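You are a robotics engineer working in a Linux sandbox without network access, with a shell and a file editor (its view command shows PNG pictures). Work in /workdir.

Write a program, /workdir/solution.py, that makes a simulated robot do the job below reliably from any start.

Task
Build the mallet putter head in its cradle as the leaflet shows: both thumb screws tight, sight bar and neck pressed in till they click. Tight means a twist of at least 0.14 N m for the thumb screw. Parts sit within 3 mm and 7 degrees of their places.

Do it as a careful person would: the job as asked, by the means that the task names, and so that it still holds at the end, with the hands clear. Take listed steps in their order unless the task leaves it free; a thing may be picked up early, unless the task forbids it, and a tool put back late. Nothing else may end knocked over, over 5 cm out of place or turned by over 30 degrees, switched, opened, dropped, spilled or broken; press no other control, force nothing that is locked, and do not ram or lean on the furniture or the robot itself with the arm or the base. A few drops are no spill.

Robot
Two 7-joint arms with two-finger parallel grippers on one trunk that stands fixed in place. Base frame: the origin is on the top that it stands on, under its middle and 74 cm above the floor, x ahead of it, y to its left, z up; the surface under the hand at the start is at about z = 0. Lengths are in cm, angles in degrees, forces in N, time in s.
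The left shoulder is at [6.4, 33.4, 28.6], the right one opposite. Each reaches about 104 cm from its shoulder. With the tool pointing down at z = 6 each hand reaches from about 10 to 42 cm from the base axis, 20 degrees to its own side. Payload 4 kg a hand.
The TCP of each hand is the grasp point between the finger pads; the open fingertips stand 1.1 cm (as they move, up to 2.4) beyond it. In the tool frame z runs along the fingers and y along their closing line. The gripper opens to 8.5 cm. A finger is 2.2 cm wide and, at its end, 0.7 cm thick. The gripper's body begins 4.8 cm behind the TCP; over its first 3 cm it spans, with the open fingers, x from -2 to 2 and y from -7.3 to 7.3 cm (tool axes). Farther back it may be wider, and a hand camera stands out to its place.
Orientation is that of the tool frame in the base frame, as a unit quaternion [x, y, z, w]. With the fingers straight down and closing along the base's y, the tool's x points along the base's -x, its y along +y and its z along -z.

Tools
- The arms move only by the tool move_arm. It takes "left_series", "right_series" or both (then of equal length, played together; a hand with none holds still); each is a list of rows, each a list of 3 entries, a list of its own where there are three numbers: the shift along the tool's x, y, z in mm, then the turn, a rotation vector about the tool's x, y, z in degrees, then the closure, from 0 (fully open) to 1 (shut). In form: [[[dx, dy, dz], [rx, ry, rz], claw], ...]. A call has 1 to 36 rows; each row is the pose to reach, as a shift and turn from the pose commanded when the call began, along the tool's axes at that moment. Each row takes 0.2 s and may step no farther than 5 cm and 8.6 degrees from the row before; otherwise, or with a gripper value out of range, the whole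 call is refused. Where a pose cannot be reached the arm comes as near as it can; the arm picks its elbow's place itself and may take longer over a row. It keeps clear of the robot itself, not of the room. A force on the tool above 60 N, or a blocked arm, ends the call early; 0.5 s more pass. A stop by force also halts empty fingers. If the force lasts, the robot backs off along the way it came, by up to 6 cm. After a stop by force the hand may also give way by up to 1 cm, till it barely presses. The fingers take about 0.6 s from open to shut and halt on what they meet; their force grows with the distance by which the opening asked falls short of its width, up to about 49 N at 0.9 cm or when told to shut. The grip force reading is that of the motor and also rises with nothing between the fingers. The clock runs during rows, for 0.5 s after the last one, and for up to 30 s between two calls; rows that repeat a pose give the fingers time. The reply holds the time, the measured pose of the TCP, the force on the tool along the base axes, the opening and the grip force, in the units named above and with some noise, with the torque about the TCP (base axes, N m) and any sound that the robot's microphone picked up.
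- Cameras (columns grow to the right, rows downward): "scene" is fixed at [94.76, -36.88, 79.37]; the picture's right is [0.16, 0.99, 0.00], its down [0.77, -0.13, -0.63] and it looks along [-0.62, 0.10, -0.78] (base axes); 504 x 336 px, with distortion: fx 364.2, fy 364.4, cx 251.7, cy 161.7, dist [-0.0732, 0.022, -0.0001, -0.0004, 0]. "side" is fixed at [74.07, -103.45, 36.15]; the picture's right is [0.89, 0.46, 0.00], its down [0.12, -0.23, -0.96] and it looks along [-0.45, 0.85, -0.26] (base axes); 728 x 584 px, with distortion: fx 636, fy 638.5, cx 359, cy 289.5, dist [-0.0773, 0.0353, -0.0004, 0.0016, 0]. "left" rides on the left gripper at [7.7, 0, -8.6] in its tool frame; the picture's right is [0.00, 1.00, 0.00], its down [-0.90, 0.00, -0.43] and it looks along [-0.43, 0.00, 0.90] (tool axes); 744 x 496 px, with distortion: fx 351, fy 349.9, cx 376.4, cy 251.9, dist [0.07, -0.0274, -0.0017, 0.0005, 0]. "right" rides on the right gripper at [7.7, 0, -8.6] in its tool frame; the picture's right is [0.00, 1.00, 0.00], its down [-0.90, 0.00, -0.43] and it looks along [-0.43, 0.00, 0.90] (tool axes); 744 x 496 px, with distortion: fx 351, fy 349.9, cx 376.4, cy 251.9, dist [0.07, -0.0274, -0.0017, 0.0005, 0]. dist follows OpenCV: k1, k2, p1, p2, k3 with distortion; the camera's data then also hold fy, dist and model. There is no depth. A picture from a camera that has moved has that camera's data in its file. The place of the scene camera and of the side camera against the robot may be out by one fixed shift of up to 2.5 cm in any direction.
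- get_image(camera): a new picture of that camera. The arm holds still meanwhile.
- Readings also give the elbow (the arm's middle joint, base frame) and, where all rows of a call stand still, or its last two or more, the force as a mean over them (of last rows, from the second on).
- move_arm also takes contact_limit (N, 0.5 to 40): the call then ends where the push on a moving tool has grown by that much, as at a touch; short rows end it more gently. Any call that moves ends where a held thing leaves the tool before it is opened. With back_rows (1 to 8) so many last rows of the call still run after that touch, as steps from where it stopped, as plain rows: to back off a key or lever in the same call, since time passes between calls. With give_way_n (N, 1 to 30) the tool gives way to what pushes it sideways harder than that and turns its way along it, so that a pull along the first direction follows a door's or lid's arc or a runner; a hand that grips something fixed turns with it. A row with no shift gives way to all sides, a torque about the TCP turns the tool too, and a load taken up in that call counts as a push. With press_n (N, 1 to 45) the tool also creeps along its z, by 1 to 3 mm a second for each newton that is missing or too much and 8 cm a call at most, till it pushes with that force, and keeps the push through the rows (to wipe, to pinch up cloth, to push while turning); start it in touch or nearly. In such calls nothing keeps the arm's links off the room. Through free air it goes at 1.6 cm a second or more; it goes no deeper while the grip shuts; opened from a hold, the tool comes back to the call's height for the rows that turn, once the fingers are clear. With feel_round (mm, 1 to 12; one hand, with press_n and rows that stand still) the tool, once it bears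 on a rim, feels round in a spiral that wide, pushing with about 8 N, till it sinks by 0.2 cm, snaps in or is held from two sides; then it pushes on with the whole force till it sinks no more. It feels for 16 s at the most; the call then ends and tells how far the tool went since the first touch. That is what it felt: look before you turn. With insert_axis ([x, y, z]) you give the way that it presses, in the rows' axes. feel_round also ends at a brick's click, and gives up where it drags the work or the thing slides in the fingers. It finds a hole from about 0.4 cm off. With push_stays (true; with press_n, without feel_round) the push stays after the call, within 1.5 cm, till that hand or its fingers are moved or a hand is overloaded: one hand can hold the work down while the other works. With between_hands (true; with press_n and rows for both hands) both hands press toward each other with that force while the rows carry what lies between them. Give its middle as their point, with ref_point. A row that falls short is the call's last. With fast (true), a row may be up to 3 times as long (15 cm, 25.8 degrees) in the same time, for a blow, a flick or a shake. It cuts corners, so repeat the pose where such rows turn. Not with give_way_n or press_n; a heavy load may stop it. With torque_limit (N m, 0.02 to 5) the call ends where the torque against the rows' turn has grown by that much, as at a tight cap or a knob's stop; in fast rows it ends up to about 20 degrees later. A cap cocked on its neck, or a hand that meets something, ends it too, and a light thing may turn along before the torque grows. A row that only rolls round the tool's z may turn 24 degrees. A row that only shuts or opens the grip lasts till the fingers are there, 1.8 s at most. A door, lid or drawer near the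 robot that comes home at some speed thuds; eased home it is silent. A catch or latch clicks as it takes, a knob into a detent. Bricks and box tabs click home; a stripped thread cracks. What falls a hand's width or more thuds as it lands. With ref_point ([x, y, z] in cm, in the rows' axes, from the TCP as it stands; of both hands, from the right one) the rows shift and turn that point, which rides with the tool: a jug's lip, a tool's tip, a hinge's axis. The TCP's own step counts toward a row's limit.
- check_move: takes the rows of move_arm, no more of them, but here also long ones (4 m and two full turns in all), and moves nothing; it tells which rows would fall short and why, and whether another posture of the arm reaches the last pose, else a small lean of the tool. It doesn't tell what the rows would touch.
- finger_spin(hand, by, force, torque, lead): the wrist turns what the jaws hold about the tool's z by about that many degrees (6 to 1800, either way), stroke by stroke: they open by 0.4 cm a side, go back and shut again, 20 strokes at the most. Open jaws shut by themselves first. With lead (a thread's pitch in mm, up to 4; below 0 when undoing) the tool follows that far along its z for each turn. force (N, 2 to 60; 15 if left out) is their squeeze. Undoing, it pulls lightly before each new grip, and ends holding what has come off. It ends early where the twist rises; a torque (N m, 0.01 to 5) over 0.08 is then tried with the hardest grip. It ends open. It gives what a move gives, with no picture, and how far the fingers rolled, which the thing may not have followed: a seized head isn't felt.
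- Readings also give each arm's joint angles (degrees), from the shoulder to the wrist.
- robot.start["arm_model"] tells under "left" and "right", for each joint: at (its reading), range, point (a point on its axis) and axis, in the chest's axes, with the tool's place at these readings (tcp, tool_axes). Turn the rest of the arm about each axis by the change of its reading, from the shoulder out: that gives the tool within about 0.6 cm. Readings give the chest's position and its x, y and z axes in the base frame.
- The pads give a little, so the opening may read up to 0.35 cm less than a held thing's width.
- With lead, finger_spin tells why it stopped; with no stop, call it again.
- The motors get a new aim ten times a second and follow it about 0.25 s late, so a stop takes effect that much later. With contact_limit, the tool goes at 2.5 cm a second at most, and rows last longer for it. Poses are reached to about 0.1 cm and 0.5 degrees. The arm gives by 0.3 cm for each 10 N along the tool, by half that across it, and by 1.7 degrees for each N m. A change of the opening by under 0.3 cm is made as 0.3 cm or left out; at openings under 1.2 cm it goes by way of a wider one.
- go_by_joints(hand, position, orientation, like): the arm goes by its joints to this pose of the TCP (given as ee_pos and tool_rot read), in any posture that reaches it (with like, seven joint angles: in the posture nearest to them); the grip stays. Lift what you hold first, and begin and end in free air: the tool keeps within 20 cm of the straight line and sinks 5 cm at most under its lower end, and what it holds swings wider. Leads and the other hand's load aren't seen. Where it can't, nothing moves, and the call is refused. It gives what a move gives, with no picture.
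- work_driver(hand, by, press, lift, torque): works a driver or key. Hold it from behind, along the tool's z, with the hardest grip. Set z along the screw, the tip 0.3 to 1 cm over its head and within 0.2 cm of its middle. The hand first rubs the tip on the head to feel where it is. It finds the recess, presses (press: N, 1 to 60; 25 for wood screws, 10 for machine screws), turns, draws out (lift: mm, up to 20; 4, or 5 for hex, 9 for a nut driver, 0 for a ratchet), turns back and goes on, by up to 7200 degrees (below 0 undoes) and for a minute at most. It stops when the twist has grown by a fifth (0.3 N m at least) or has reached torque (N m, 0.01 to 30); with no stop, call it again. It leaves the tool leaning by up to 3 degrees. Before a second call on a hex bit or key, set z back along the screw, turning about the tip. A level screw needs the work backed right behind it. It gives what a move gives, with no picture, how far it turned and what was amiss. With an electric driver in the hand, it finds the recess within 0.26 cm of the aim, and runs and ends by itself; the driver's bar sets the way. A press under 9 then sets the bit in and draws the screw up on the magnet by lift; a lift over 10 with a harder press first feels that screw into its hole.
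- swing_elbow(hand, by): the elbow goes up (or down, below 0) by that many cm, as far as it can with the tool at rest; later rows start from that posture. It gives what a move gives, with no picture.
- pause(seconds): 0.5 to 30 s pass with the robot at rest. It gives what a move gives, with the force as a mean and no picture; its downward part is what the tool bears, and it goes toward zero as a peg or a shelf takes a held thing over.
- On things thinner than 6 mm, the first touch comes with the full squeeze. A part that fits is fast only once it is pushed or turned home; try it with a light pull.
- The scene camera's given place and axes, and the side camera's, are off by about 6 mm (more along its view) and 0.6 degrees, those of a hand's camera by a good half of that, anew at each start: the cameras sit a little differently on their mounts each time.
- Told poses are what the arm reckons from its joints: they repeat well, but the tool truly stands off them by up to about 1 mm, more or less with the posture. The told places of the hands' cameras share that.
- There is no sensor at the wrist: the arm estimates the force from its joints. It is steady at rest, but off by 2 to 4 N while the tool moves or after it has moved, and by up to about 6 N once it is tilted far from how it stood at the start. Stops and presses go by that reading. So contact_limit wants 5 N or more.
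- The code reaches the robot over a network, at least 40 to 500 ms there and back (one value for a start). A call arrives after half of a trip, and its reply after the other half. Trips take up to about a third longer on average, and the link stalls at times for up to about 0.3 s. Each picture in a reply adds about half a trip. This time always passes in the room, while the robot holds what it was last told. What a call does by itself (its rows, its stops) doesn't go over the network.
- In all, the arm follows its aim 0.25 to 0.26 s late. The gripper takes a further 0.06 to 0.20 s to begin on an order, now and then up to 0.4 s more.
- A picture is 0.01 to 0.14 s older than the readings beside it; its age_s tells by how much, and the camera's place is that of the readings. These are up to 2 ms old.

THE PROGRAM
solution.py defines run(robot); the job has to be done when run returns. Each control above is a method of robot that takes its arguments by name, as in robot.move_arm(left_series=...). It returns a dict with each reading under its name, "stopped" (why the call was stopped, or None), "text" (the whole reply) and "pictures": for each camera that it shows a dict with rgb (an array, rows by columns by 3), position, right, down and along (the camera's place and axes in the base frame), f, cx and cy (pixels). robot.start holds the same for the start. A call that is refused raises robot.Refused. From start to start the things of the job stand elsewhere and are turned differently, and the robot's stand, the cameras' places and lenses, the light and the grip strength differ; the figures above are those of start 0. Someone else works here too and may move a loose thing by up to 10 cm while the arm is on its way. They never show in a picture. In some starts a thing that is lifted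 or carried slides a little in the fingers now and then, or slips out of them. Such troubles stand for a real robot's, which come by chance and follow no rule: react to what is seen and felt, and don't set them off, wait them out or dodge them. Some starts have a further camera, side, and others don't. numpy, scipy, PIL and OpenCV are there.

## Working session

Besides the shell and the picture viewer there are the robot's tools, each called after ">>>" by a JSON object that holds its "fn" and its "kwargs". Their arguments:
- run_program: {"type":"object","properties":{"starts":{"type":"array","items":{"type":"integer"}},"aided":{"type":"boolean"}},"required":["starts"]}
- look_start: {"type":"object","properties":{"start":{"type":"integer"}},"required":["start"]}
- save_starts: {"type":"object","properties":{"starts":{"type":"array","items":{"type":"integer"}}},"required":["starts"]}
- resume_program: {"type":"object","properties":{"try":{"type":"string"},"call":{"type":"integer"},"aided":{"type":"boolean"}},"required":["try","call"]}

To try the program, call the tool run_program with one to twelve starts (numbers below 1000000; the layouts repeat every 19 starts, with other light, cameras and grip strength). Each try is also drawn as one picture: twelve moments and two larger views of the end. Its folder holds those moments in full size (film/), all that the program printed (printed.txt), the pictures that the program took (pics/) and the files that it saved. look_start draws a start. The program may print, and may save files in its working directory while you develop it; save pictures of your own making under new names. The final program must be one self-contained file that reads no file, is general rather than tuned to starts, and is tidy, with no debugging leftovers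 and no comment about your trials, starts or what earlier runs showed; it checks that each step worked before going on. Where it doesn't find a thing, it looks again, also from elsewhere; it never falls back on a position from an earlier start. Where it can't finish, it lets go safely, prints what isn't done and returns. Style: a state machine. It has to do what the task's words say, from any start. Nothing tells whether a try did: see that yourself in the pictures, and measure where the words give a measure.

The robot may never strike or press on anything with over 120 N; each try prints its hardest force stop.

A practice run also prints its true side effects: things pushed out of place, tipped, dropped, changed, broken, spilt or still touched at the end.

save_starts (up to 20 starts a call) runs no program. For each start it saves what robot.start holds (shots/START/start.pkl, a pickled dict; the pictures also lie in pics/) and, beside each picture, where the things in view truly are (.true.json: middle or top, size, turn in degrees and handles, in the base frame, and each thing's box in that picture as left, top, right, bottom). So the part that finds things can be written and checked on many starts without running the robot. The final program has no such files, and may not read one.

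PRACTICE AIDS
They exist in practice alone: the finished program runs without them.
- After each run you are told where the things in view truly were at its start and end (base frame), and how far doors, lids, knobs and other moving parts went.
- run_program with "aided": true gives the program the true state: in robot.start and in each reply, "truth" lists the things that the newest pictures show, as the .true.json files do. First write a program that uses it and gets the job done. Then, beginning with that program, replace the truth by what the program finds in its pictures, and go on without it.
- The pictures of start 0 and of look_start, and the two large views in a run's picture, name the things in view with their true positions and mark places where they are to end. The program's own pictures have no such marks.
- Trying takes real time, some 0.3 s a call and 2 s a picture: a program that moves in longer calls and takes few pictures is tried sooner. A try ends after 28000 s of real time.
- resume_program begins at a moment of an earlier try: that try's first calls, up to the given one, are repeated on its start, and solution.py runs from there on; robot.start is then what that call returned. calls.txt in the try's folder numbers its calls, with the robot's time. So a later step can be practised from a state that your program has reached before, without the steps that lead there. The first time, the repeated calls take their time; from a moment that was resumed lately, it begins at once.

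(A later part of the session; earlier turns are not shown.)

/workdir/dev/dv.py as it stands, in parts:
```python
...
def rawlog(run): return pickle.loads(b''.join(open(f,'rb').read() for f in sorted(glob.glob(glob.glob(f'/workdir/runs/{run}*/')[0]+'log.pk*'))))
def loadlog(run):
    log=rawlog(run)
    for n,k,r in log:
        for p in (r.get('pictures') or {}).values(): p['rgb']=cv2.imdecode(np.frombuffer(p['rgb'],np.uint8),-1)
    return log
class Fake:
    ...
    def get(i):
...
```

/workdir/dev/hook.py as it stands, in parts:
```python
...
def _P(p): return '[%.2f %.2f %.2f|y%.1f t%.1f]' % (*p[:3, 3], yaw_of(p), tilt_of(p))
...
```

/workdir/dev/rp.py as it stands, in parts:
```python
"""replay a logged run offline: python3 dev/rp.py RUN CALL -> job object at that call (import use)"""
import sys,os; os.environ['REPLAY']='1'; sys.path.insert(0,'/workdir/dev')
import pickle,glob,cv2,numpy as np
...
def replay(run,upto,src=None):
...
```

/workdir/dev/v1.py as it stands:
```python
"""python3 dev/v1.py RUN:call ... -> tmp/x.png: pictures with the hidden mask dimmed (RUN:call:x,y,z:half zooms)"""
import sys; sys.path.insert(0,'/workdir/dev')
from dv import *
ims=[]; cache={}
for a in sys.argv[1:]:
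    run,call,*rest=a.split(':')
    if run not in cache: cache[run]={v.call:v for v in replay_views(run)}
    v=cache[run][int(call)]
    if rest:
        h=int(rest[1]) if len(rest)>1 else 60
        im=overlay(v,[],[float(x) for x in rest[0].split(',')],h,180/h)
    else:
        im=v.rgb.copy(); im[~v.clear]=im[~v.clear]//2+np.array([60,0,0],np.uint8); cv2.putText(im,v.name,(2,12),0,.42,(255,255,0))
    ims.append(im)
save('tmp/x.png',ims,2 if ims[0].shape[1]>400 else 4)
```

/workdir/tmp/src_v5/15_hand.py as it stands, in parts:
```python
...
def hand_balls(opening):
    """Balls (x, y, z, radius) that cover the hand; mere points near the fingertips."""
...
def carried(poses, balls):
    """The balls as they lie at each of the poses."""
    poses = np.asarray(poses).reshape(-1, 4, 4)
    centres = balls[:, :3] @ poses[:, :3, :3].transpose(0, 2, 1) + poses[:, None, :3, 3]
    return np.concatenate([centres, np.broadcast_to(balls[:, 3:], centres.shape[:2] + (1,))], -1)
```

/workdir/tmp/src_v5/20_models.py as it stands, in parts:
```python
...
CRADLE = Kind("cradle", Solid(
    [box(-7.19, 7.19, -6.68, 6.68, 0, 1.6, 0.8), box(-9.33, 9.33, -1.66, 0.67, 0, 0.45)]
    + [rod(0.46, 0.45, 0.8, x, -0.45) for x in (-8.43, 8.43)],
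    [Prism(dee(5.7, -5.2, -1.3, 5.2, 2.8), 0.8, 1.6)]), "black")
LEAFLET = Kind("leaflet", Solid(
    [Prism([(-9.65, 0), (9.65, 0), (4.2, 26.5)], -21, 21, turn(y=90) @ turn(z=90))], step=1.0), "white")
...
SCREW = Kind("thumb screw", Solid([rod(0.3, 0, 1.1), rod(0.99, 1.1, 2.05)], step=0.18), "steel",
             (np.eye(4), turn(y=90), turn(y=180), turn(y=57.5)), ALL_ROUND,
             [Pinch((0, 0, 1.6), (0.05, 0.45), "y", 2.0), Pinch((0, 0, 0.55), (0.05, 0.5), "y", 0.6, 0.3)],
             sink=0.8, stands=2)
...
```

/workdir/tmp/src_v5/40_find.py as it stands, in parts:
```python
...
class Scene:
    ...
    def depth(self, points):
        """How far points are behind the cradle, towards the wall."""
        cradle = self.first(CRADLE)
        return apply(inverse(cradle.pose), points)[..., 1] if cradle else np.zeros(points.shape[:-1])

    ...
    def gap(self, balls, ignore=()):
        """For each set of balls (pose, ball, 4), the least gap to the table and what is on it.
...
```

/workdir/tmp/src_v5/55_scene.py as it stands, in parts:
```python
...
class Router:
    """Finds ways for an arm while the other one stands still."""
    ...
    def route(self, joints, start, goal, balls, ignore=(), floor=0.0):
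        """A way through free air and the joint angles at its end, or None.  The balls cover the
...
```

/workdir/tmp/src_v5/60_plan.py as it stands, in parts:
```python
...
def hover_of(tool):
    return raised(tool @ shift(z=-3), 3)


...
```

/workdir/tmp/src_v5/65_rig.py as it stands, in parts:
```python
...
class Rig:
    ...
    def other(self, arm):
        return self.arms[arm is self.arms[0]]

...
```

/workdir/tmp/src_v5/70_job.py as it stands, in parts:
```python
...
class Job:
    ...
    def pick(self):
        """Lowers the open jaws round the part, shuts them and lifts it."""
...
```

View /workdir/tmp/x.png

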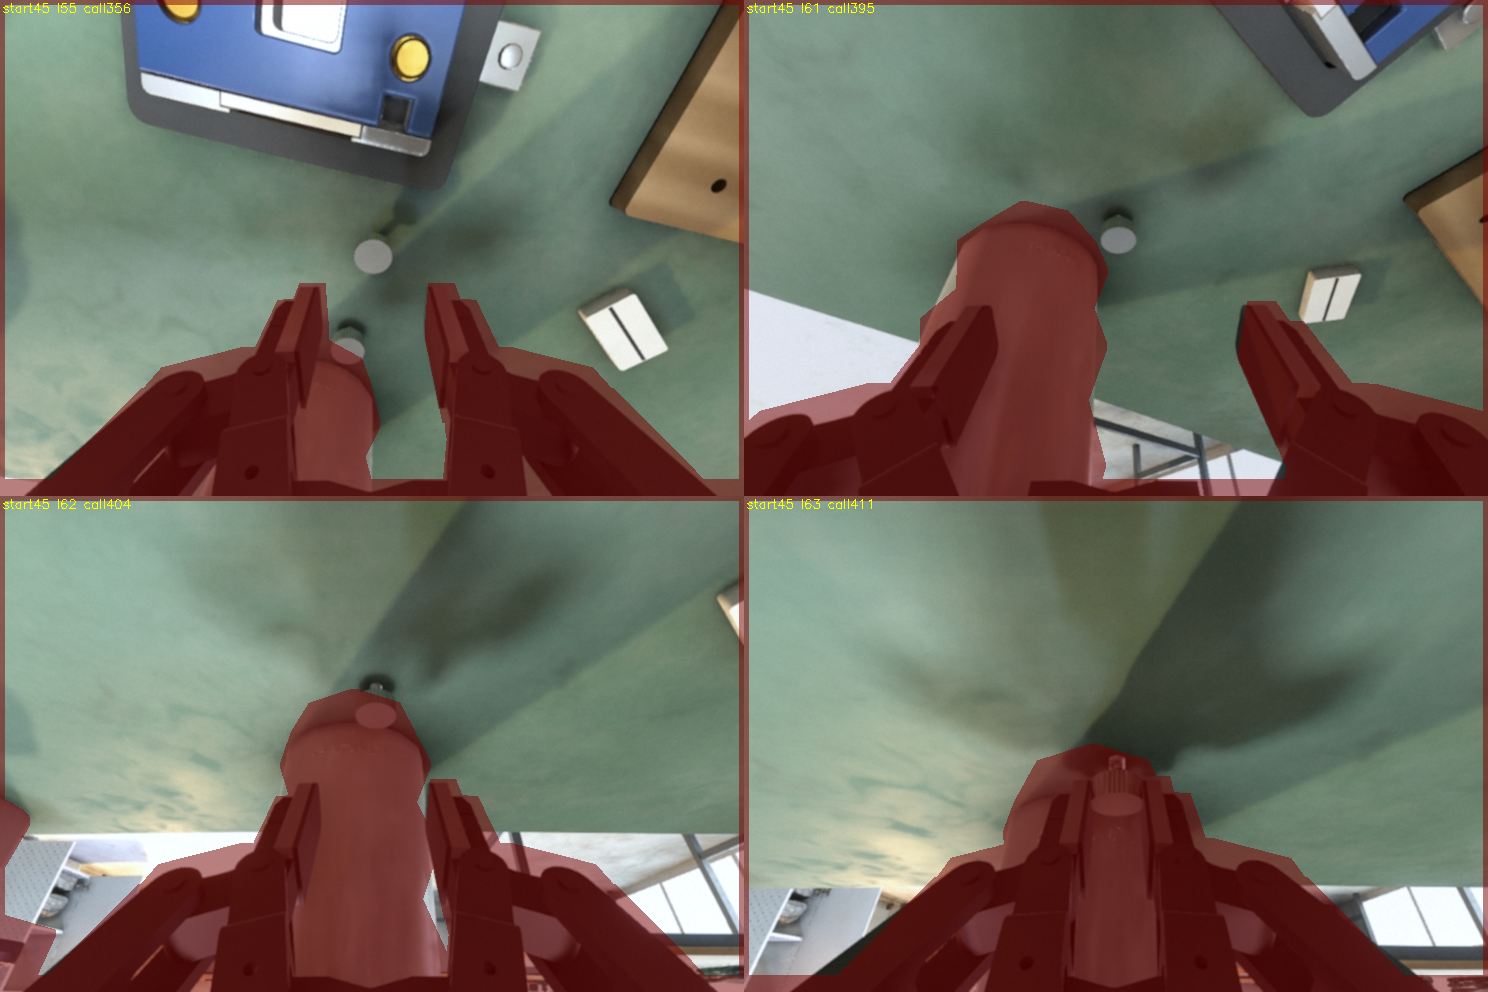

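```bash
cd /workdir && sed -n '283,310p;355,413p' runs/013_start49/trace.txt | cut -c1-260
```

```text
CHOOSE t=395
LOCATE t=395
   #292 pic
    thumb screw [62.36 -19.64 -0.01|y-2.4 t0.0] 0.90/0.87 s17 
PLAN t=407
    right w2.0 seat=True cost 1.8 n1 pick [ 64.   8.   4.  10.  11. -41.] place [ 36.  18.   6.  11.  10. -47.] [33.66 -18.06 2.56|y150.3 t0.0]
APPROACH t=407
   #297 pic
PICK t=412
   #298 move_arm {'contact_limit': 15} z5.59 F [-0.5, 1.4, 1.5] o 3.94  
   #299 move_arm {'contact_limit': 10} z3.51 F [1.2, 2.3, 1.7] o 3.94  
>> left thumb screw in and tight: the jaws shut to 0.00 cm, which is not the thumb screw
LOCATE t=425
   #308 pic
>> left thumb screw in and tight: the thumb screw is not where it was seen
    thumb screw [62.31 -19.63 -0.01|y-4.2 t0.0] 0.90/0.87 s17 
CHOOSE t=429
LOCATE t=429
   #313 pic
    thumb screw [25.79 -31.57 -0.00|y2.4 t0.0] 0.93/0.57 s18 
PLAN t=441
    left w2.0 seat=True cost 0.8 n1 pick [ 67. -73.   3.   0.   0.   0.] place [ 58. -61.   6.   0.   0. -13.] [33.66 -18.06 2.56|y-74.7 t0.0]
APPROACH t=441
   #318 pic
PICK t=445
   #319 move_arm {'contact_limit': 15} z5.35 F [2.0, -1.7, -0.9] o 4.01  
   #320 move_arm {'contact_limit': 10} z3.41 F [1.2, -2.0, -0.6] o 4.01  
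   #325 pic
CHOOSE t=596
LOCATE t=596
   #369 pic
   #372 pic
    thumb screw [70.32 -16.13 0.98|y-154.5 t90.0] 0.65/0.72 s17 
PLAN t=620
    right w0.6 seat=False cost 13.6 n2 pick [ 58.  13.   3.   3. -15.  12.] place [ 41.  35.   3.  15.   3. 100.] [33.48 -3.73 0.99|y-121.0 t90.0]
APPROACH t=620
>> right thumb screw in and tight: the hand cannot get to the thumb screw like this
PLAN t=626
    right w0.6 seat=False cost 14.8 n2 pick [  58.   13.    3.    3.  -15. -168.] place [ 41.  35.   3.  15.   3. -80.] [33.48 -3.73 0.99|y-121.0 t90.0]
APPROACH t=626
>> right thumb screw in and tight: the hand cannot get to the thumb screw like this
PLAN t=632
>> right thumb screw in and tight: no grip found for the thumb screw
LOCATE t=632
   #379 pic
   #384 pic
    thumb screw [70.30 -16.14 0.99|y-157.1 t90.0] 0.58/0.76 s17 
PLAN t=656
    right w2.0 seat=False cost 12.9 n2 pick [65. 14.  3. -0.  0. 11.] place [ 48. -25.   3.   0.   0.  70.] [50.32 -51.68 0.99|y149.0 t90.0]
APPROACH t=656
>> right thumb screw in and tight: the hand cannot get to the thumb screw like this
PLAN t=663
    right w0.6 seat=False cost 14.7 n2 pick [  58.   13.    3.    3.  -15. -168.] place [ 41.  35.   3.  15.   3. -80.] [33.48 -3.73 0.99|y-121.0 t90.0]
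APPROACH t=663
>> right thumb screw in and tight: the hand cannot get to the thumb screw like this
PLAN t=669
>> right thumb screw in and tight: no grip found for the thumb screw
LOCATE t=669
   #389 pic
   #394 pic
    thumb screw [70.35 -16.14 1.00|y33.1 t90.0] 0.69/0.70 s17 
PLAN t=689
    right w0.6 seat=False cost 13.5 n2 pick [ 59.  13.   3.   3. -15.  13.] place [ 41.  35.   3.  15.   3. 100.] [33.48 -3.73 0.99|y-121.0 t90.0]
APPROACH t=689
>> right thumb screw in and tight: the hand cannot get to the thumb screw like this
PLAN t=695
    right w0.6 seat=False cost 14.7 n2 pick [  59.   13.    3.    3.  -15. -167.] place [ 41.  35.   3.  15.   3. -80.] [33.48 -3.73 0.99|y-121.0 t90.0]
APPROACH t=695
>> right thumb screw in and tight: the hand cannot get to the thumb screw like this
PLAN t=701
>> right thumb screw in and tight: no grip found for the thumb screw
LOCATE t=701
   #401 pic
   #404 pic
    thumb screw [70.34 -16.14 0.99|y-155.8 t90.0] 0.69/0.79 s17 
PLAN t=718
    right w2.0 seat=False cost 12.9 n2 pick [65. 14.  3. -0.  0. 10.] place [ 48. -25.   3.   0.   0.  70.] [50.32 -51.68 0.99|y149.0 t90.0]
APPROACH t=718
>> right thumb screw in and tight: the hand cannot get to the thumb screw like this
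PLAN t=726
    right w0.6 seat=False cost 14.8 n2 pick [  58.   13.    3.    3.  -15. -168.] place [ 41.  35.   3.  15.   3. -80.] [33.48 -3.73 0.99|y-121.0 t90.0]
APPROACH t=726
>> right thumb screw in and tight: the hand cannot get to the thumb screw like this
PLAN t=732
>> right thumb screw in and tight: no grip found for the thumb screw
GIVE_UP t=732
>> Not done: right thumb screw in and tight; sight bar pressed in; neck pressed in.
```

View /workdir/runs/013_start49/film.png

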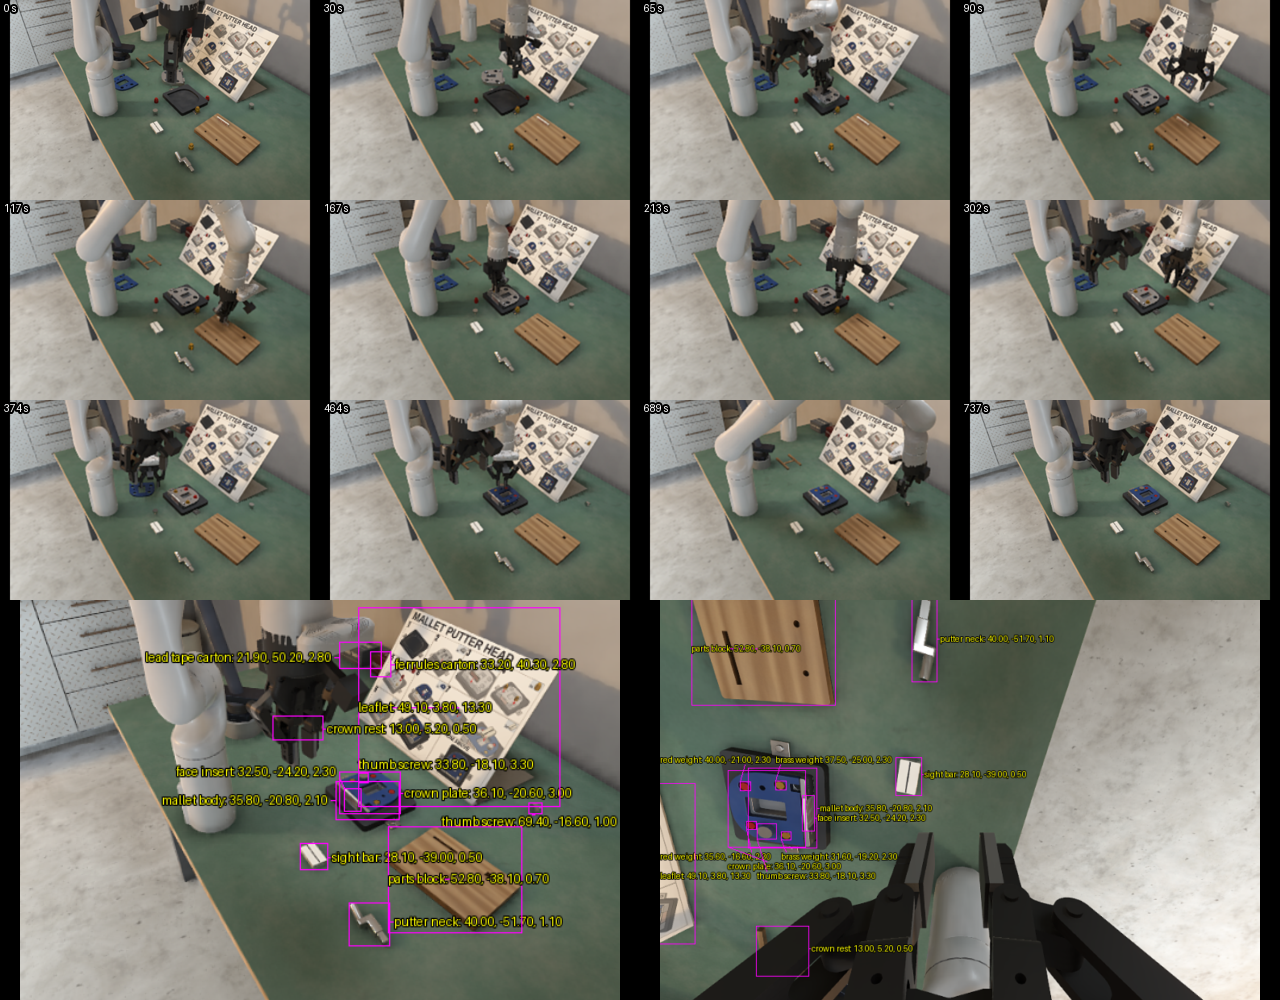

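```bash
cd /workdir && export OMP_NUM_THREADS=1 OPENBLAS_NUM_THREADS=1 && python3 - <<'EOF'
import sys; sys.path.insert(0,'dev')
from dv import *
log=rawlog('013_start49')
for i in list(range(290,310))+[369,372,379]:
    n,k,r=log[i]
    T=[t for t in (r.get('truth') or []) if 'screw' in str(t.get('name'))]
    print(i,n,r.get('time'),r.get('right_ee_pos'),r.get('right_opening'),r.get('right_force'),r.get('heard'),[(t.get('middle'),t.get('size')) for t in T])
print(log[297][2]['truth'][0])
EOF
python3 dev/v1.py 013_start49:292:62.3,-19.6,1:60 013_start49:297:62.3,-19.6,1:90 013_start49:308:66,-18,1:150 013_start49:369:69.4,-16.6,1:45 013_start49:372:69.4,-16.6,1:45 013_start49:379:69.4,-16.6,1:45 013_start49:384:69.4,-16.6,1:45 013_start49:394:69.4,-16.6,1:45
```

```text
290 check_move None None None None None [(None, [2.0, 2.0, 2.0]), (None, [2.0, 2.0, 2.0])]
291 move_arm 407.1 [62.2, -22.81, 10.54] 8.53 [0.2, 1.8, 0.7] None [(None, [2.0, 2.0, 2.0]), (None, [2.0, 2.0, 2.0])]
292 get_image None None None None None [(None, [2.0, 2.0, 2.0]), (None, [2.0, 2.0, 2.0])]
293 move_arm 410.7 [62.18, -22.71, 10.4] 3.94 [-1.2, 1.7, 0.8] None [(None, [2.0, 2.0, 2.0]), (None, [2.0, 2.0, 2.0])]
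294 check_move None None None None None [(None, [2.0, 2.0, 2.0]), (None, [2.0, 2.0, 2.0])]
295 move_arm 412.3 [62.89, -19.94, 9.49] 3.94 [0.4, 1.0, 0.9] None [(None, [2.0, 2.0, 2.0]), (None, [2.0, 2.0, 2.0])]
296 check_move None None None None None [(None, [2.0, 2.0, 2.0]), (None, [2.0, 2.0, 2.0])]
297 get_image None None None None None [(None, [2.0, 2.0, 2.0]), (None, [2.0, 2.0, 2.0])]
298 move_arm 415.5 [62.34, -19.72, 5.59] 3.94 [-0.5, 1.4, 1.5] None [(None, [2.0, 2.0, 2.0]), (None, [2.0, 2.0, 2.0])]
299 move_arm 417.5 [62.09, -19.46, 3.51] 3.94 [1.2, 2.3, 1.7] None [(None, [2.0, 2.0, 2.0]), (None, [2.0, 2.0, 2.0])]
300 move_arm 418.5 [62.12, -19.51, 3.57] 3.94 [0.6, 1.6, 1.6] None [(None, [2.0, 2.0, 2.0]), (None, [2.0, 2.0, 2.0])]
301 move_arm 419.4 [62.19, -19.55, 3.48] 3.94 [0.8, 0.1, 1.4] None [(None, [2.0, 2.0, 2.0]), (None, [2.0, 2.0, 2.0])]
302 move_arm 420.4 [62.16, -19.5, 3.64] 3.94 [1.4, 1.5, 1.6] None [(None, [2.0, 2.0, 2.0]), (None, [2.0, 2.0, 2.0])]
303 move_arm 421.8 [62.16, -19.5, 3.64] 0.0 [1.3, 1.4, 1.3] None [(None, [2.0, 2.0, 2.0]), (None, [2.0, 2.0, 2.0])]
304 move_arm 423.2 [62.16, -19.5, 3.63] 4.01 [1.4, 1.5, 1.3] None [(None, [2.0, 2.0, 2.0]), (None, [2.0, 2.0, 2.0])]
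305 move_arm 424.7 [62.79, -19.95, 9.53] 4.01 [0.2, 2.5, 0.5] None [(None, [2.0, 2.0, 2.0]), (None, [2.0, 2.0, 2.0])]
306 check_move None None None None None [(None, [2.0, 2.0, 2.0]), (None, [2.0, 2.0, 2.0])]
307 move_arm 429.1 [60.24, -21.74, 10.47] 8.53 [-2.3, 0.7, 1.6] None [(None, [2.0, 2.0, 2.0]), (None, [2.0, 2.0, 2.0])]
308 get_image None None None None None [(None, [2.0, 2.0, 2.0]), (None, [2.0, 2.0, 2.0])]
309 check_move None None None None None [(None, [2.0, 2.0, 2.0]), (None, [2.0, 2.0, 2.0])]
369 get_image None None None None None [(None, [2.0, 2.0, 2.0]), (None, [2.0, 2.0, 2.0])]
372 get_image None None None None None [(None, [2.0, 2.0, 2.0]), (None, [2.0, 2.0, 2.0])]
379 get_image None None None None None [(None, [2.0, 2.0, 2.0]), (None, [2.0, 2.0, 2.0])]
{'name': 'mallet body', 'centre': [35.7, -20.8, 2.1], 'size': [11.2, 10.2, 2.6], 'yaw': -45.0, 'tilt': 0, 'foot_top_z': [0.8, 3.4]}
```

View /workdir/tmp/x.png

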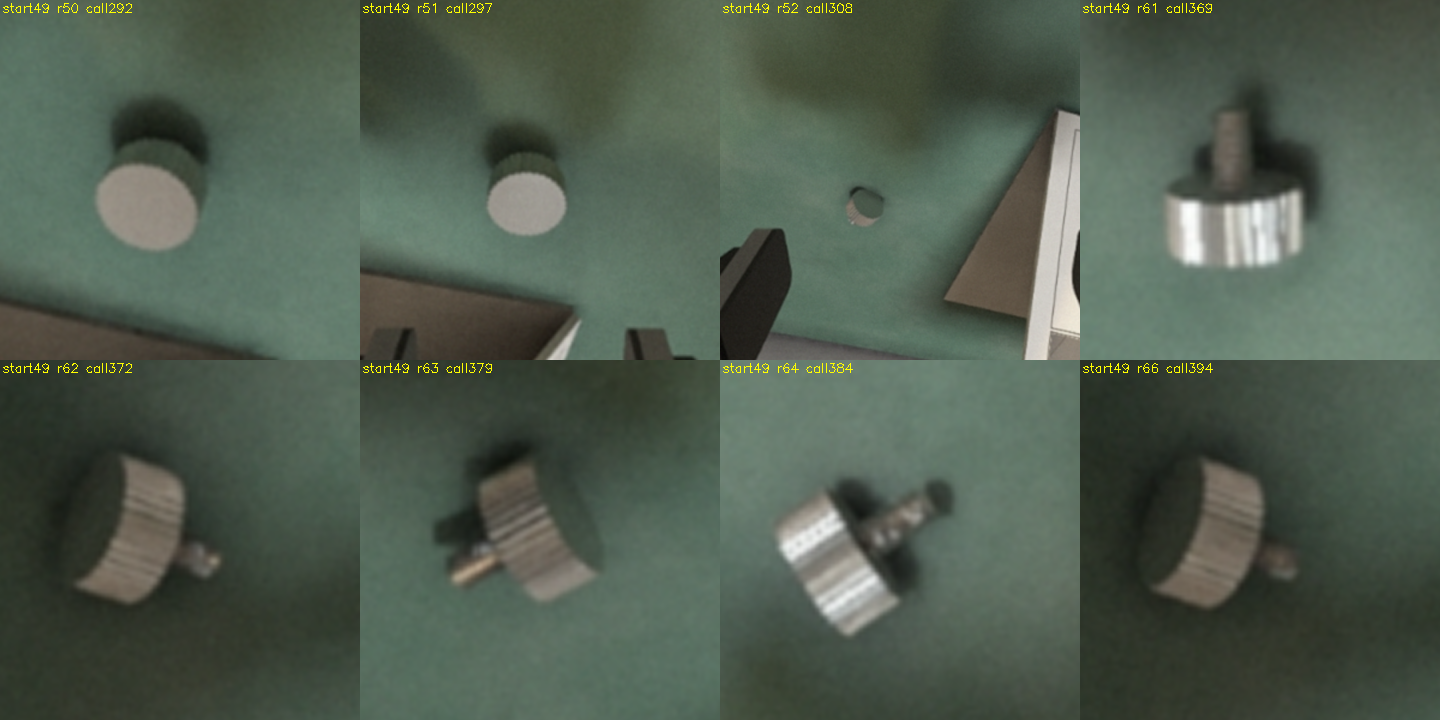

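```bash
cd /workdir && export OMP_NUM_THREADS=1 OPENBLAS_NUM_THREADS=1 && python3 - <<'EOF'
import sys; sys.path.insert(0,'dev')
from dv import *
log=rawlog('013_start49')
for i in list(range(296,310))+[313,369,372,379,404]:
    n,k,r=log[i]
    T=[t for t in (r.get('truth') or []) if 'screw' in str(t.get('name'))]
    print(i,n,r.get('time'),r.get('right_opening'),r.get('right_finger_force'),[(t.get('centre'),t.get('tilt')) for t in T])
for i in (299,300,301,302,303): print(i,np.round(np.r_[log[i][1]['right_series'][-1][0],log[i][1]['right_series'][-1][1]],2),log[i][2]['right_joint angles'])
EOF
cat > tmp/a.py <<'EOF'
import sys; sys.path.insert(0,'/workdir/dev')
from rp import *
G,job=replay('013_start49',373)
import dill
EOF
cat > dev/r1.py <<'EOF'
import sys; sys.path.insert(0,'/workdir/dev')
from rp import *
G,job=replay('013_start49',373)
globals().update({k:v for k,v in G.items() if not k.startswith('__')})
tr=job.transfer; arm=tr.arm; rig=job.rig; sc=job.scene
print([ (t.kind.name,_P(t.pose)) for t in sc.things if t.kind in (LEAFLET,CRADLE,SCREW)])
print('asked',arm.asked,'opening',arm.opening,'w',tr.grip.width,'depth',sc.depth(tr.pick[:3,3]))
goal=hover_of(tr.pick)
for op in (tr.grip.width+.8,tr.grip.width+2):
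    balls=hand_balls(round(op,1)); r=Router(sc,arm,rig.other(arm).balls())
    print(op,'gap start/goal',sc.gap(carried([arm.tool,goal],balls)),'route',r.route(arm.joints,arm.tool,goal,balls,(),5) is not None, r.route(arm.joints,arm.tool,goal,balls,[job.part],5) is not None)
print(np.round(arm.joints,1),_P(arm.tool),_P(goal))
log=loadlog('013_start49'); print(log[373][0],log[374][0],log[373][2]['right_ee_pos'],log[373][2]['right_joint angles'],log[371][2]['right_joint angles'])
EOF
timeout 550 python3 dev/r1.py
```

```text
296 check_move None None None [([25.8, -31.6, 1.0], 0), ([62.3, -19.7, 1.0], 0)]
297 get_image None None None [([25.8, -31.6, 1.0], 0), ([62.3, -19.7, 1.0], 0)]
298 move_arm 415.5 3.94 0.0 [([25.8, -31.6, 1.0], 0), ([69.4, -16.6, 1.0], 90)]
299 move_arm 417.5 3.94 0.1 [([25.8, -31.6, 1.0], 0), ([69.4, -16.6, 1.0], 90)]
300 move_arm 418.5 3.94 0.0 [([25.8, -31.6, 1.0], 0), ([69.4, -16.6, 1.0], 90)]
301 move_arm 419.4 3.94 0.1 [([25.8, -31.6, 1.0], 0), ([69.4, -16.6, 1.0], 90)]
302 move_arm 420.4 3.94 0.1 [([25.8, -31.6, 1.0], 0), ([69.4, -16.6, 1.0], 90)]
303 move_arm 421.8 0.0 32.8 [([25.8, -31.6, 1.0], 0), ([69.4, -16.6, 1.0], 90)]
304 move_arm 423.2 4.01 0.0 [([25.8, -31.6, 1.0], 0), ([69.4, -16.6, 1.0], 90)]
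305 move_arm 424.7 4.01 0.1 [([25.8, -31.6, 1.0], 0), ([69.4, -16.6, 1.0], 90)]
306 check_move None None None [([25.8, -31.6, 1.0], 0), ([69.4, -16.6, 1.0], 90)]
307 move_arm 429.1 8.53 0.0 [([25.8, -31.6, 1.0], 0), ([69.4, -16.6, 1.0], 90)]
308 get_image None None None [([25.8, -31.6, 1.0], 0), ([69.4, -16.6, 1.0], 90)]
309 check_move None None None [([25.8, -31.6, 1.0], 0), ([69.4, -16.6, 1.0], 90)]
313 get_image None None None [([25.8, -31.6, 1.0], 0), ([69.4, -16.6, 1.0], 90)]
369 get_image None None None [([33.8, -18.1, 3.3], 0), ([69.4, -16.6, 1.0], 90)]
372 get_image None None None [([33.8, -18.1, 3.3], 0), ([69.4, -16.6, 1.0], 90)]
379 get_image None None None [([33.8, -18.1, 3.3], 0), ([69.4, -16.6, 1.0], 90)]
404 get_image None None None [([33.8, -18.1, 3.3], 0), ([69.4, -16.6, 1.0], 90)]
299 [ 2.64 -0.43 20.51 -0.44  0.08 -0.22] [7.8, 60.2, -1.3, 60.5, -8.9, 70.8, -37.0]
300 [ 0.62  0.28 -0.48  0.14 -0.2   0.21] [7.4, 60.2, -1.6, 60.5, -9.1, 70.9, -36.6]
301 [ 0.27  0.02  0.23 -0.21  0.15  0.37] [7.7, 60.6, -1.2, 59.8, -9.0, 71.6, -37.4]
302 [-0.74  0.06 -0.43  0.28  0.11 -0.32] [7.7, 60.1, -1.3, 60.6, -9.0, 70.8, -37.3]
303 [0. 0. 0. 0. 0. 0.] [7.7, 60.1, -1.3, 60.6, -9.0, 70.8, -37.3]
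6 setbacks: the face insert is not where it was seen | the brass weight does not lie as it did | the brass weight does not lie as it did | the crown plate slipped out of the fingers | the jaws shut to 0.00 cm, which is not the thumb screw | the thumb screw is not where it was seen 
 right thumb screw in and tight: the hand cannot get to the thumb screw like this
[('cradle', '[35.82 -20.87 0.01|y-44.6 t0.0]'), ('leaflet', '[48.91 3.61 -0.03|y-46.0 t0.0]'), ('thumb screw', '[70.32 -16.13 0.98|y-154.5 t90.0]'), ('thumb screw', '[33.80 -18.14 2.31|y-44.3 t0.0]')]
asked 2.2 opening 2.21 w 0.6 depth 27.461089928881442
1.4 gap start/goal [2.         0.34857449] route True True
2.6 gap start/goal [2.         0.00344703] route False False
[ -3.1  46.6 -18.9  80.9   4.3  39.2 128.7] [67.35 -18.86 10.48|y139.8 t161.6] [69.47 -16.53 8.94|y-154.6 t165.0]
move_arm move_arm [67.35, -18.86, 10.48] [-3.1, 46.6, -18.9, 80.9, 4.3, 39.2, 128.7] [-3.1, 46.7, -18.9, 80.9, 4.3, 39.2, 128.8]
```

```bash
cd /workdir && sed -n '1,16p;52,84p;123,168p' runs/013_start49/trace.txt | cut -c1-200
```

```text
SURVEY t=0
   #7 pic
   #12 pic
INSPECT t=16
   #17 pic
   fit anchor cradle 0.72 (-0.03 -0.02 -0.03|+0.0 -0.0 -0.0)
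    cradle [35.68 -20.84 -0.06|y-44.9 t0.0] 0.72/0.93 s9 
    leaflet [48.91 3.61 -0.03|y-46.0 t0.0] 0.00/0.00 s0 
    parts block [52.79 -37.97 -0.04|y-37.5 t0.0] 0.80/0.90 s10 
    mallet body [27.83 -6.90 -0.04|y104.7 t0.0] 0.77/0.93 s13 
    crown plate [6.70 -15.06 -0.00|y145.2 t0.0] 0.92/0.60 s7 
    crown rest [13.00 5.26 -0.05|y135.1 t0.0] 0.85/0.95 s8 
    face insert [51.24 -31.76 0.13|y-37.4 t0.0] 0.86/0.80 s10 
    thumb screw [62.30 -19.62 -0.00|y0.1 t0.0] 0.81/0.84 s7 
    sight bar [28.13 -38.97 -0.03|y41.8 t0.0] 0.75/0.85 s9 
    putter neck [43.15 -54.18 0.65|y134.4 t90.0] 0.66/0.90 s8 
CHOOSE t=74
LOCATE t=74
   #57 pic
>> face insert into its slot: the face insert is not where it was seen
    face insert [51.24 -31.76 0.13|y-37.4 t0.0] 0.86/0.80 s17 
    missing ['face insert']
CHOOSE t=84
SEARCH t=84
   #62 pic
CHOOSE t=92
LOCATE t=92
   #67 pic
    face insert [51.26 -31.85 0.14|y-37.4 t0.0] 0.97/0.34 s17 
PLAN t=102
    right w0.5 seat=True cost 2.2 n1 pick [ 45.   1.   4.   0.  -0. -39.] place [ 28.  19.   5.   0.   0. -64.] [32.42 -24.05 1.15|y135.1 t0.0]
APPROACH t=102
   #72 pic
PICK t=108
   #73 move_arm {'contact_limit': 15} z6.22 F [-0.9, -0.1, 3.0] o 2.52  
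   #74 move_arm {'contact_limit': 10} z4.10 F [0.6, 0.7, 2.6] o 2.52  
   #79 pic
   fit fit face insert 0.86 (-0.06 +0.00 -0.01|+0.1 -0.1 +0.1)
CARRY t=119
ALIGN t=122
   #84 pic
   follow n94 firm 22.1 slid 22.5 (+0.00 -0.00 +0.00|+0.0 +0.0 +0.0)
   fit anchor cradle 0.77 (-0.05 -0.04 -0.01|-0.0 -0.0 -0.0)
   fit anchor mallet body 0.85 (-0.01 +0.00 -0.00|-0.0 +0.0 -0.0)
    place z 5.12
LOWER t=122
   #85 move_arm {'contact_limit': 10} z7.68 F [0.8, 2.4, 1.5] o 0.44  
   #89 move_arm {'contact_limit': 8} z5.14 F [-0.5, 1.3, 2.3] o 0.44  
RELEASE t=131
CHOOSE t=171
LOCATE t=171
   #126 pic
    brass weight [41.53 -27.19 0.40|y1.9 t0.0] 0.68/0.61 s17 
PLAN t=179
    right w1.2 seat=True cost 1.3 n1 pick [36.  9.  4.  0. -0. 38.] place [32. 14.  5.  0. -0. 31.] [37.24 -24.96 1.12|y-134.7 t0.0]
APPROACH t=179
   #133 pic
>> brass weight into the right front pocket: the brass weight does not lie as it did
LOCATE t=188
   #136 pic
    brass weight [41.39 -27.56 0.40|y1.2 t0.0] 0.67/0.69 s17 
PLAN t=193
    right w1.2 seat=True cost 1.3 n1 pick [  36.    9.    4.   -0.    0. -113.] place [  32.   14.    5.    0.   -0. -119.] [37.24 -24.96 1.12|y75.3 t0.0]
APPROACH t=193
   #143 pic
>> brass weight into the right front pocket: the brass weight does not lie as it did
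LOCATE t=203
   #146 pic
    brass weight [41.28 -27.35 0.40|y1.1 t0.0] 0.72/0.65 s17 
PLAN t=209
    right w1.2 seat=True cost 1.3 n1 pick [36.  9.  4.  0. -0. 67.] place [32. 14.  5.  0. -0. 61.] [37.24 -24.96 1.12|y-104.7 t0.0]
APPROACH t=209
   #151 pic
PICK t=216
   #152 move_arm {'contact_limit': 15} z6.55 F [0.4, 2.0, 1.0] o 3.23  
   #153 move_arm {'contact_limit': 10} z4.35 F [0.2, 0.0, 2.2] o 3.23  
   #158 pic
   fit fit brass weight 0.73 (-0.01 -0.00 -0.00|-0.0 -1.4 +0.0)
CARRY t=228
ALIGN t=229
   #163 pic
   follow n35 firm 31.3 slid 31.3 (+0.00 -0.00 +0.00|+0.0 +0.0 +0.0)
   fit anchor cradle 0.80 (-0.00 -0.05 -0.01|+0.0 -0.0 -0.0)
   fit anchor mallet body 0.87 (-0.00 +0.00 +0.00|-0.0 -0.0 +0.0)
    place z 5.11
LOWER t=229
   #164 move_arm {'contact_limit': 10} z6.86 F [-0.9, 1.2, 0.9] o 1.29  
   #168 move_arm {'contact_limit': 8} z5.07 F [0.3, -1.6, 3.6] o 1.29  
RELEASE t=237
CHECK t=240
   #173 pic
   fit anchor cradle 0.81 (+0.03 +0.04 -0.01|+0.0 -0.0 -0.0)
   fit anchor mallet body 0.84 (-0.00 -0.00 -0.00|+0.0 +0.0 +0.0)
   seat brass weight 0.63/0.91 (-0.01 +0.03 -0.00|+0.0 -0.0 -0.0)
   bears 0.42
```

```bash
cd /workdir && awk '/Done: mallet body/{f=1} f{print} /Done: face insert/{exit}' runs/013_start47/trace.txt | cut -c1-220
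```

```text
>> Done: mallet body into the cradle
CHOOSE t=100
LOCATE t=100
   #81 pic
    face insert [33.97 -17.95 0.20|y-90.1 t0.0] 0.70/0.92 s18 
PLAN t=105
    right w0.5 seat=True cost 1.7 n1 pick [32. 28.  4.  0.  0. 62.] place [38. 59.  5.  0.  0. 31.] [25.76 0.03 1.14|y-90.2 t0.0]
APPROACH t=105
   #86 pic
PICK t=108
   #87 move_arm {'contact_limit': 15} z6.25 F [0.5, 0.5, 0.4] o 2.45  
   #88 move_arm {'contact_limit': 10} z4.19 F [0.7, 0.4, -0.3] o 2.45  
   #93 pic
   fit fit face insert 0.88 (-0.01 +0.00 -0.00|+0.4 -0.5 -0.1)
CARRY t=118
LOST t=120
   #98 move_arm {} z9.37 F [0.0, 0.0, -0.7] o 0.0 STOP stopped in row 1 (right hand): the held thing left the tool; the commanded pose is now the measured one
>> face insert into its slot: the face insert slipped out of the fingers
CHECK t=122
   #102 pic
   fit anchor cradle 0.76 (-0.04 -0.01 -0.01|+0.0 -0.0 -0.0)
   fit anchor mallet body 0.84 (-0.01 -0.00 -0.00|+0.0 +0.0 -0.0)
   seat face insert 0.37/-0.26 (+0.01 +0.03 +0.00|-0.0 -0.1 +0.1)
   bears 0.12
   #107 swing_elbow {'hand': 'right', 'by': 30} z13.63 F [-0.2, 0.3, -0.5] o 8.51  
   #108 pic
   fit anchor cradle 0.74 (+0.01 +0.01 +0.01|-0.0 +0.0 -0.0)
   fit anchor mallet body 0.80 (+0.00 +0.00 -0.00|-0.0 +0.0 +0.0)
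   seat face insert 0.54/-0.36 (+0.02 +0.06 -0.01|-0.1 +0.1 +0.1)
   bears 0.28
>> face insert into its slot: the face insert is not in its seat
CHOOSE t=130
LOCATE t=130
   #113 pic
   #116 pic
    face insert [22.97 1.30 1.85|y86.7 t90.0] 0.73/0.47 s18 
PLAN t=144
>> face insert into its slot: no grip found for the face insert
LOCATE t=144
   #125 pic
    face insert [23.26 1.61 0.00|y86.4 t0.0] 0.67/0.62 s17 
PLAN t=156
    left w5.4 seat=False cost 9.5 n2 pick [  32.  -73.    4.   14.   -5. -111.] place [ 44. -84.   4.  12.   9. -51.] [16.00 -5.50 -0.00|y-45.0 t0.0]
APPROACH t=156
   #130 pic
>> face insert into its slot: the face insert does not lie as it did
LOCATE t=162
   #135 pic
>> face insert into its slot: the face insert is not where it was seen
    face insert [23.26 1.61 0.00|y86.4 t0.0] 0.67/0.62 s17 
CHOOSE t=170
LOCATE t=170
   #138 pic
>> face insert into its slot: the face insert is not where it was seen
    face insert [-5.72 -8.74 0.00|y111.7 t0.0] 0.51/0.40 s17 
    missing ['face insert']
CHOOSE t=175
SEARCH t=175
   #141 swing_elbow {'hand': 'left', 'by': 30} z18.45 F [1.8, 0.0, 0.4] o 8.51  
   #142 pic
    missing ['face insert']
CHOOSE t=181
SEARCH t=181
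   #145 pic
    missing ['face insert']
CHOOSE t=186
SEARCH t=186
   #152 pic
CHOOSE t=199
LOCATE t=199
   #155 pic
   #158 pic
    face insert [25.19 1.16 1.83|y-93.2 t90.0] 0.87/0.79 s18 
PLAN t=208
    right w5.4 seat=False cost 19.3 n3 pick [ 38.  63.   4.   0.   0. 114.] place [ 58.  56.   2.   0.   0. 124.] [40.20 14.80 0.24|y-90.0 t90.0]
APPROACH t=208
   #163 pic
PICK t=214
   #164 move_arm {'contact_limit': 15} z5.92 F [0.5, 0.5, 0.0] o 7.4  
   #165 move_arm {'contact_limit': 10} z3.75 F [-0.3, 0.4, 0.2] o 7.4  
   #170 pic
   fit fit face insert 0.77 (+0.06 +0.00 +0.02|+0.2 +3.6 -0.5)
CARRY t=225
ALIGN t=228
   #175 pic
   follow n157 firm 171.1 slid 172.2 (+0.00 +0.00 +0.00|+0.0 +0.0 +0.0)
    place z 2.23
LOWER t=228
   #176 move_arm {'contact_limit': 10} z2.74 F [-0.2, 0.8, -0.9] o 5.4  
   #180 move_arm {'contact_limit': 8} z2.21 F [0.1, 0.1, 2.6] o 5.4  
RELEASE t=233
CHOOSE t=235
LOCATE t=235
   #185 swing_elbow {'hand': 'right', 'by': 30} z10.15 F [-1.0, 0.1, -0.9] o 8.48  
   #186 pic
   #191 pic
    face insert [40.20 14.74 0.22|y-90.5 t90.0] 0.69/0.87 s18 
PLAN t=246
    right w5.4 seat=False cost 12.4 n2 pick [ 49.  79.   2. -44.  -8. 101.] place [ 35.  62.   3. -13. -43. -17.] [39.45 14.45 -0.00|y135.0 t0.0]
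APPROACH t=246
   #198 pic
PICK t=256
   #199 move_arm {'contact_limit': 15} z4.10 F [1.1, 0.9, 0.6] o 7.4  
   #200 move_arm {'contact_limit': 10} z2.33 F [0.3, -0.4, 0.5] o 7.4  
   #205 pic
   fit fit face insert 0.78 (-0.00 -0.01 +0.01|+0.2 +0.9 +0.2)
CARRY t=266
ALIGN t=272
   #212 pic
   follow n177 firm 192.5 slid 192.6 (-0.00 -0.00 +0.00|+0.0 +0.0 +0.0)
    place z 2.72
LOWER t=272
   #213 move_arm {'contact_limit': 10} z3.11 F [2.4, -0.7, -0.9] o 5.4  
   #217 move_arm {'contact_limit': 8} z2.76 F [1.6, -0.2, 1.5] o 5.4  
RELEASE t=277
CHOOSE t=279
LOCATE t=279
   #222 pic
    face insert [39.51 14.41 0.00|y134.6 t0.0] 0.87/0.87 s18 
PLAN t=283
    right w0.5 seat=True cost 1.7 n1 pick [58. 55.  4. -0. -0. 80.] place [38. 59.  5. -0. -0. 31.] [25.73 0.04 1.15|y-90.2 t0.0]
APPROACH t=283
   #227 pic
PICK t=286
   #228 move_arm {'contact_limit': 15} z6.04 F [0.7, 0.4, 0.7] o 2.45  
   #229 move_arm {'contact_limit': 10} z3.98 F [1.0, 0.0, -0.2] o 2.45  
   #234 pic
   fit fit face insert 0.72 (-0.00 -0.02 +0.00|+0.2 -0.1 -1.0)
CARRY t=296
ALIGN t=298
   #239 pic
   follow n74 firm 19.4 slid 19.5 (+0.00 -0.00 +0.00|+0.0 +0.0 +0.0)
   fit anchor cradle 0.77 (+0.02 -0.01 -0.02|+0.0 -0.0 +0.0)
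   fit anchor mallet body 0.86 (-0.01 -0.00 -0.00|-0.0 -0.0 -0.1)
    place z 5.12
LOWER t=298
   #240 move_arm {'contact_limit': 10} z7.73 F [-0.2, -0.8, -0.5] o 0.49  
   #244 move_arm {'contact_limit': 8} z5.17 F [0.3, -0.9, 4.5] o 0.43  
RELEASE t=305
CHECK t=308
   #249 pic
   fit anchor cradle 0.77 (+0.00 +0.03 +0.01|-0.0 -0.0 -0.0)
   fit anchor mallet body 0.84 (-0.00 +0.00 +0.00|-0.0 -0.0 -0.1)
   seat face insert 0.90/0.29 (+0.01 -0.01 +0.00|+0.0 +0.0 -0.6)
   bears 0.89
>> Done: face insert into its slot
```

```bash
cd /workdir && export OMP_NUM_THREADS=1 OPENBLAS_NUM_THREADS=1 && python3 - <<'EOF'
import sys; sys.path.insert(0,'dev')
from dv import *
log=rawlog('013_start47'); last=None
for i in range(90,165):
    n,k,r=log[i]
    T=[(t.get('centre'),t.get('yaw'),t.get('tilt')) for t in (r.get('truth') or []) if 'insert' in str(t.get('name'))]
    if T!=last or i in(96,97,98): print(i,n,r.get('time'),r.get('right_ee_pos'),r.get('right_opening'),T,r.get('heard'))
    last=T
EOF
python3 dev/v1.py 013_start47:102:24.5,1.2,1.8:80 013_start47:113:24.5,1.2,1.8:80 013_start47:116:24.5,1.2,1.8:80 013_start47:125:24.5,1.2,1.8:80 013_start47:135:24.5,1.2,1.8:80 013_start47:158:24.5,1.2,1.8:80 013_start49:57:51.2,-31.9,1.3:70 013_start49:67:51.2,-31.9,1.3:70 013_start49:126:41.5,-27.4,1.9:50 013_start49:133:41.5,-27.4,1.9:60 013_start49:136:41.5,-27.4,1.9:50 013_start49:151:41.5,-27.4,1.9:60
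(python3 dev/snap.py 013_start47 013_start45 013_start38 > tmp/s1.txt 2>&1 &  python3 dev/snap.py 013_start49 013_start40 013_start50 > tmp/s2.txt 2>&1 &) 
```

```text
90 move_arm 114.0 [33.89, -17.94, 4.17] 2.45 [([34.0, -18.0, 1.3], -90.0, 0)] None
92 move_arm 116.0 [34.06, -18.02, 4.17] 0.43 [([34.0, -18.0, 1.3], -90.0, 1)] None
94 move_arm 117.8 [34.04, -18.04, 7.24] 0.43 [([34.0, -18.0, 4.4], -90.0, 1)] None
96 move_arm 119.9 [25.71, 0.07, 9.23] 0.0 [([24.3, 1.3, 2.9], -87.0, 113)] None
97 check_move None None None [([24.1, 1.2, 2.0], -94.0, 95)] None
98 move_arm 120.7 [25.71, 0.06, 9.37] 0.0 [([24.1, 1.2, 1.8], -93.0, 90)] None
```

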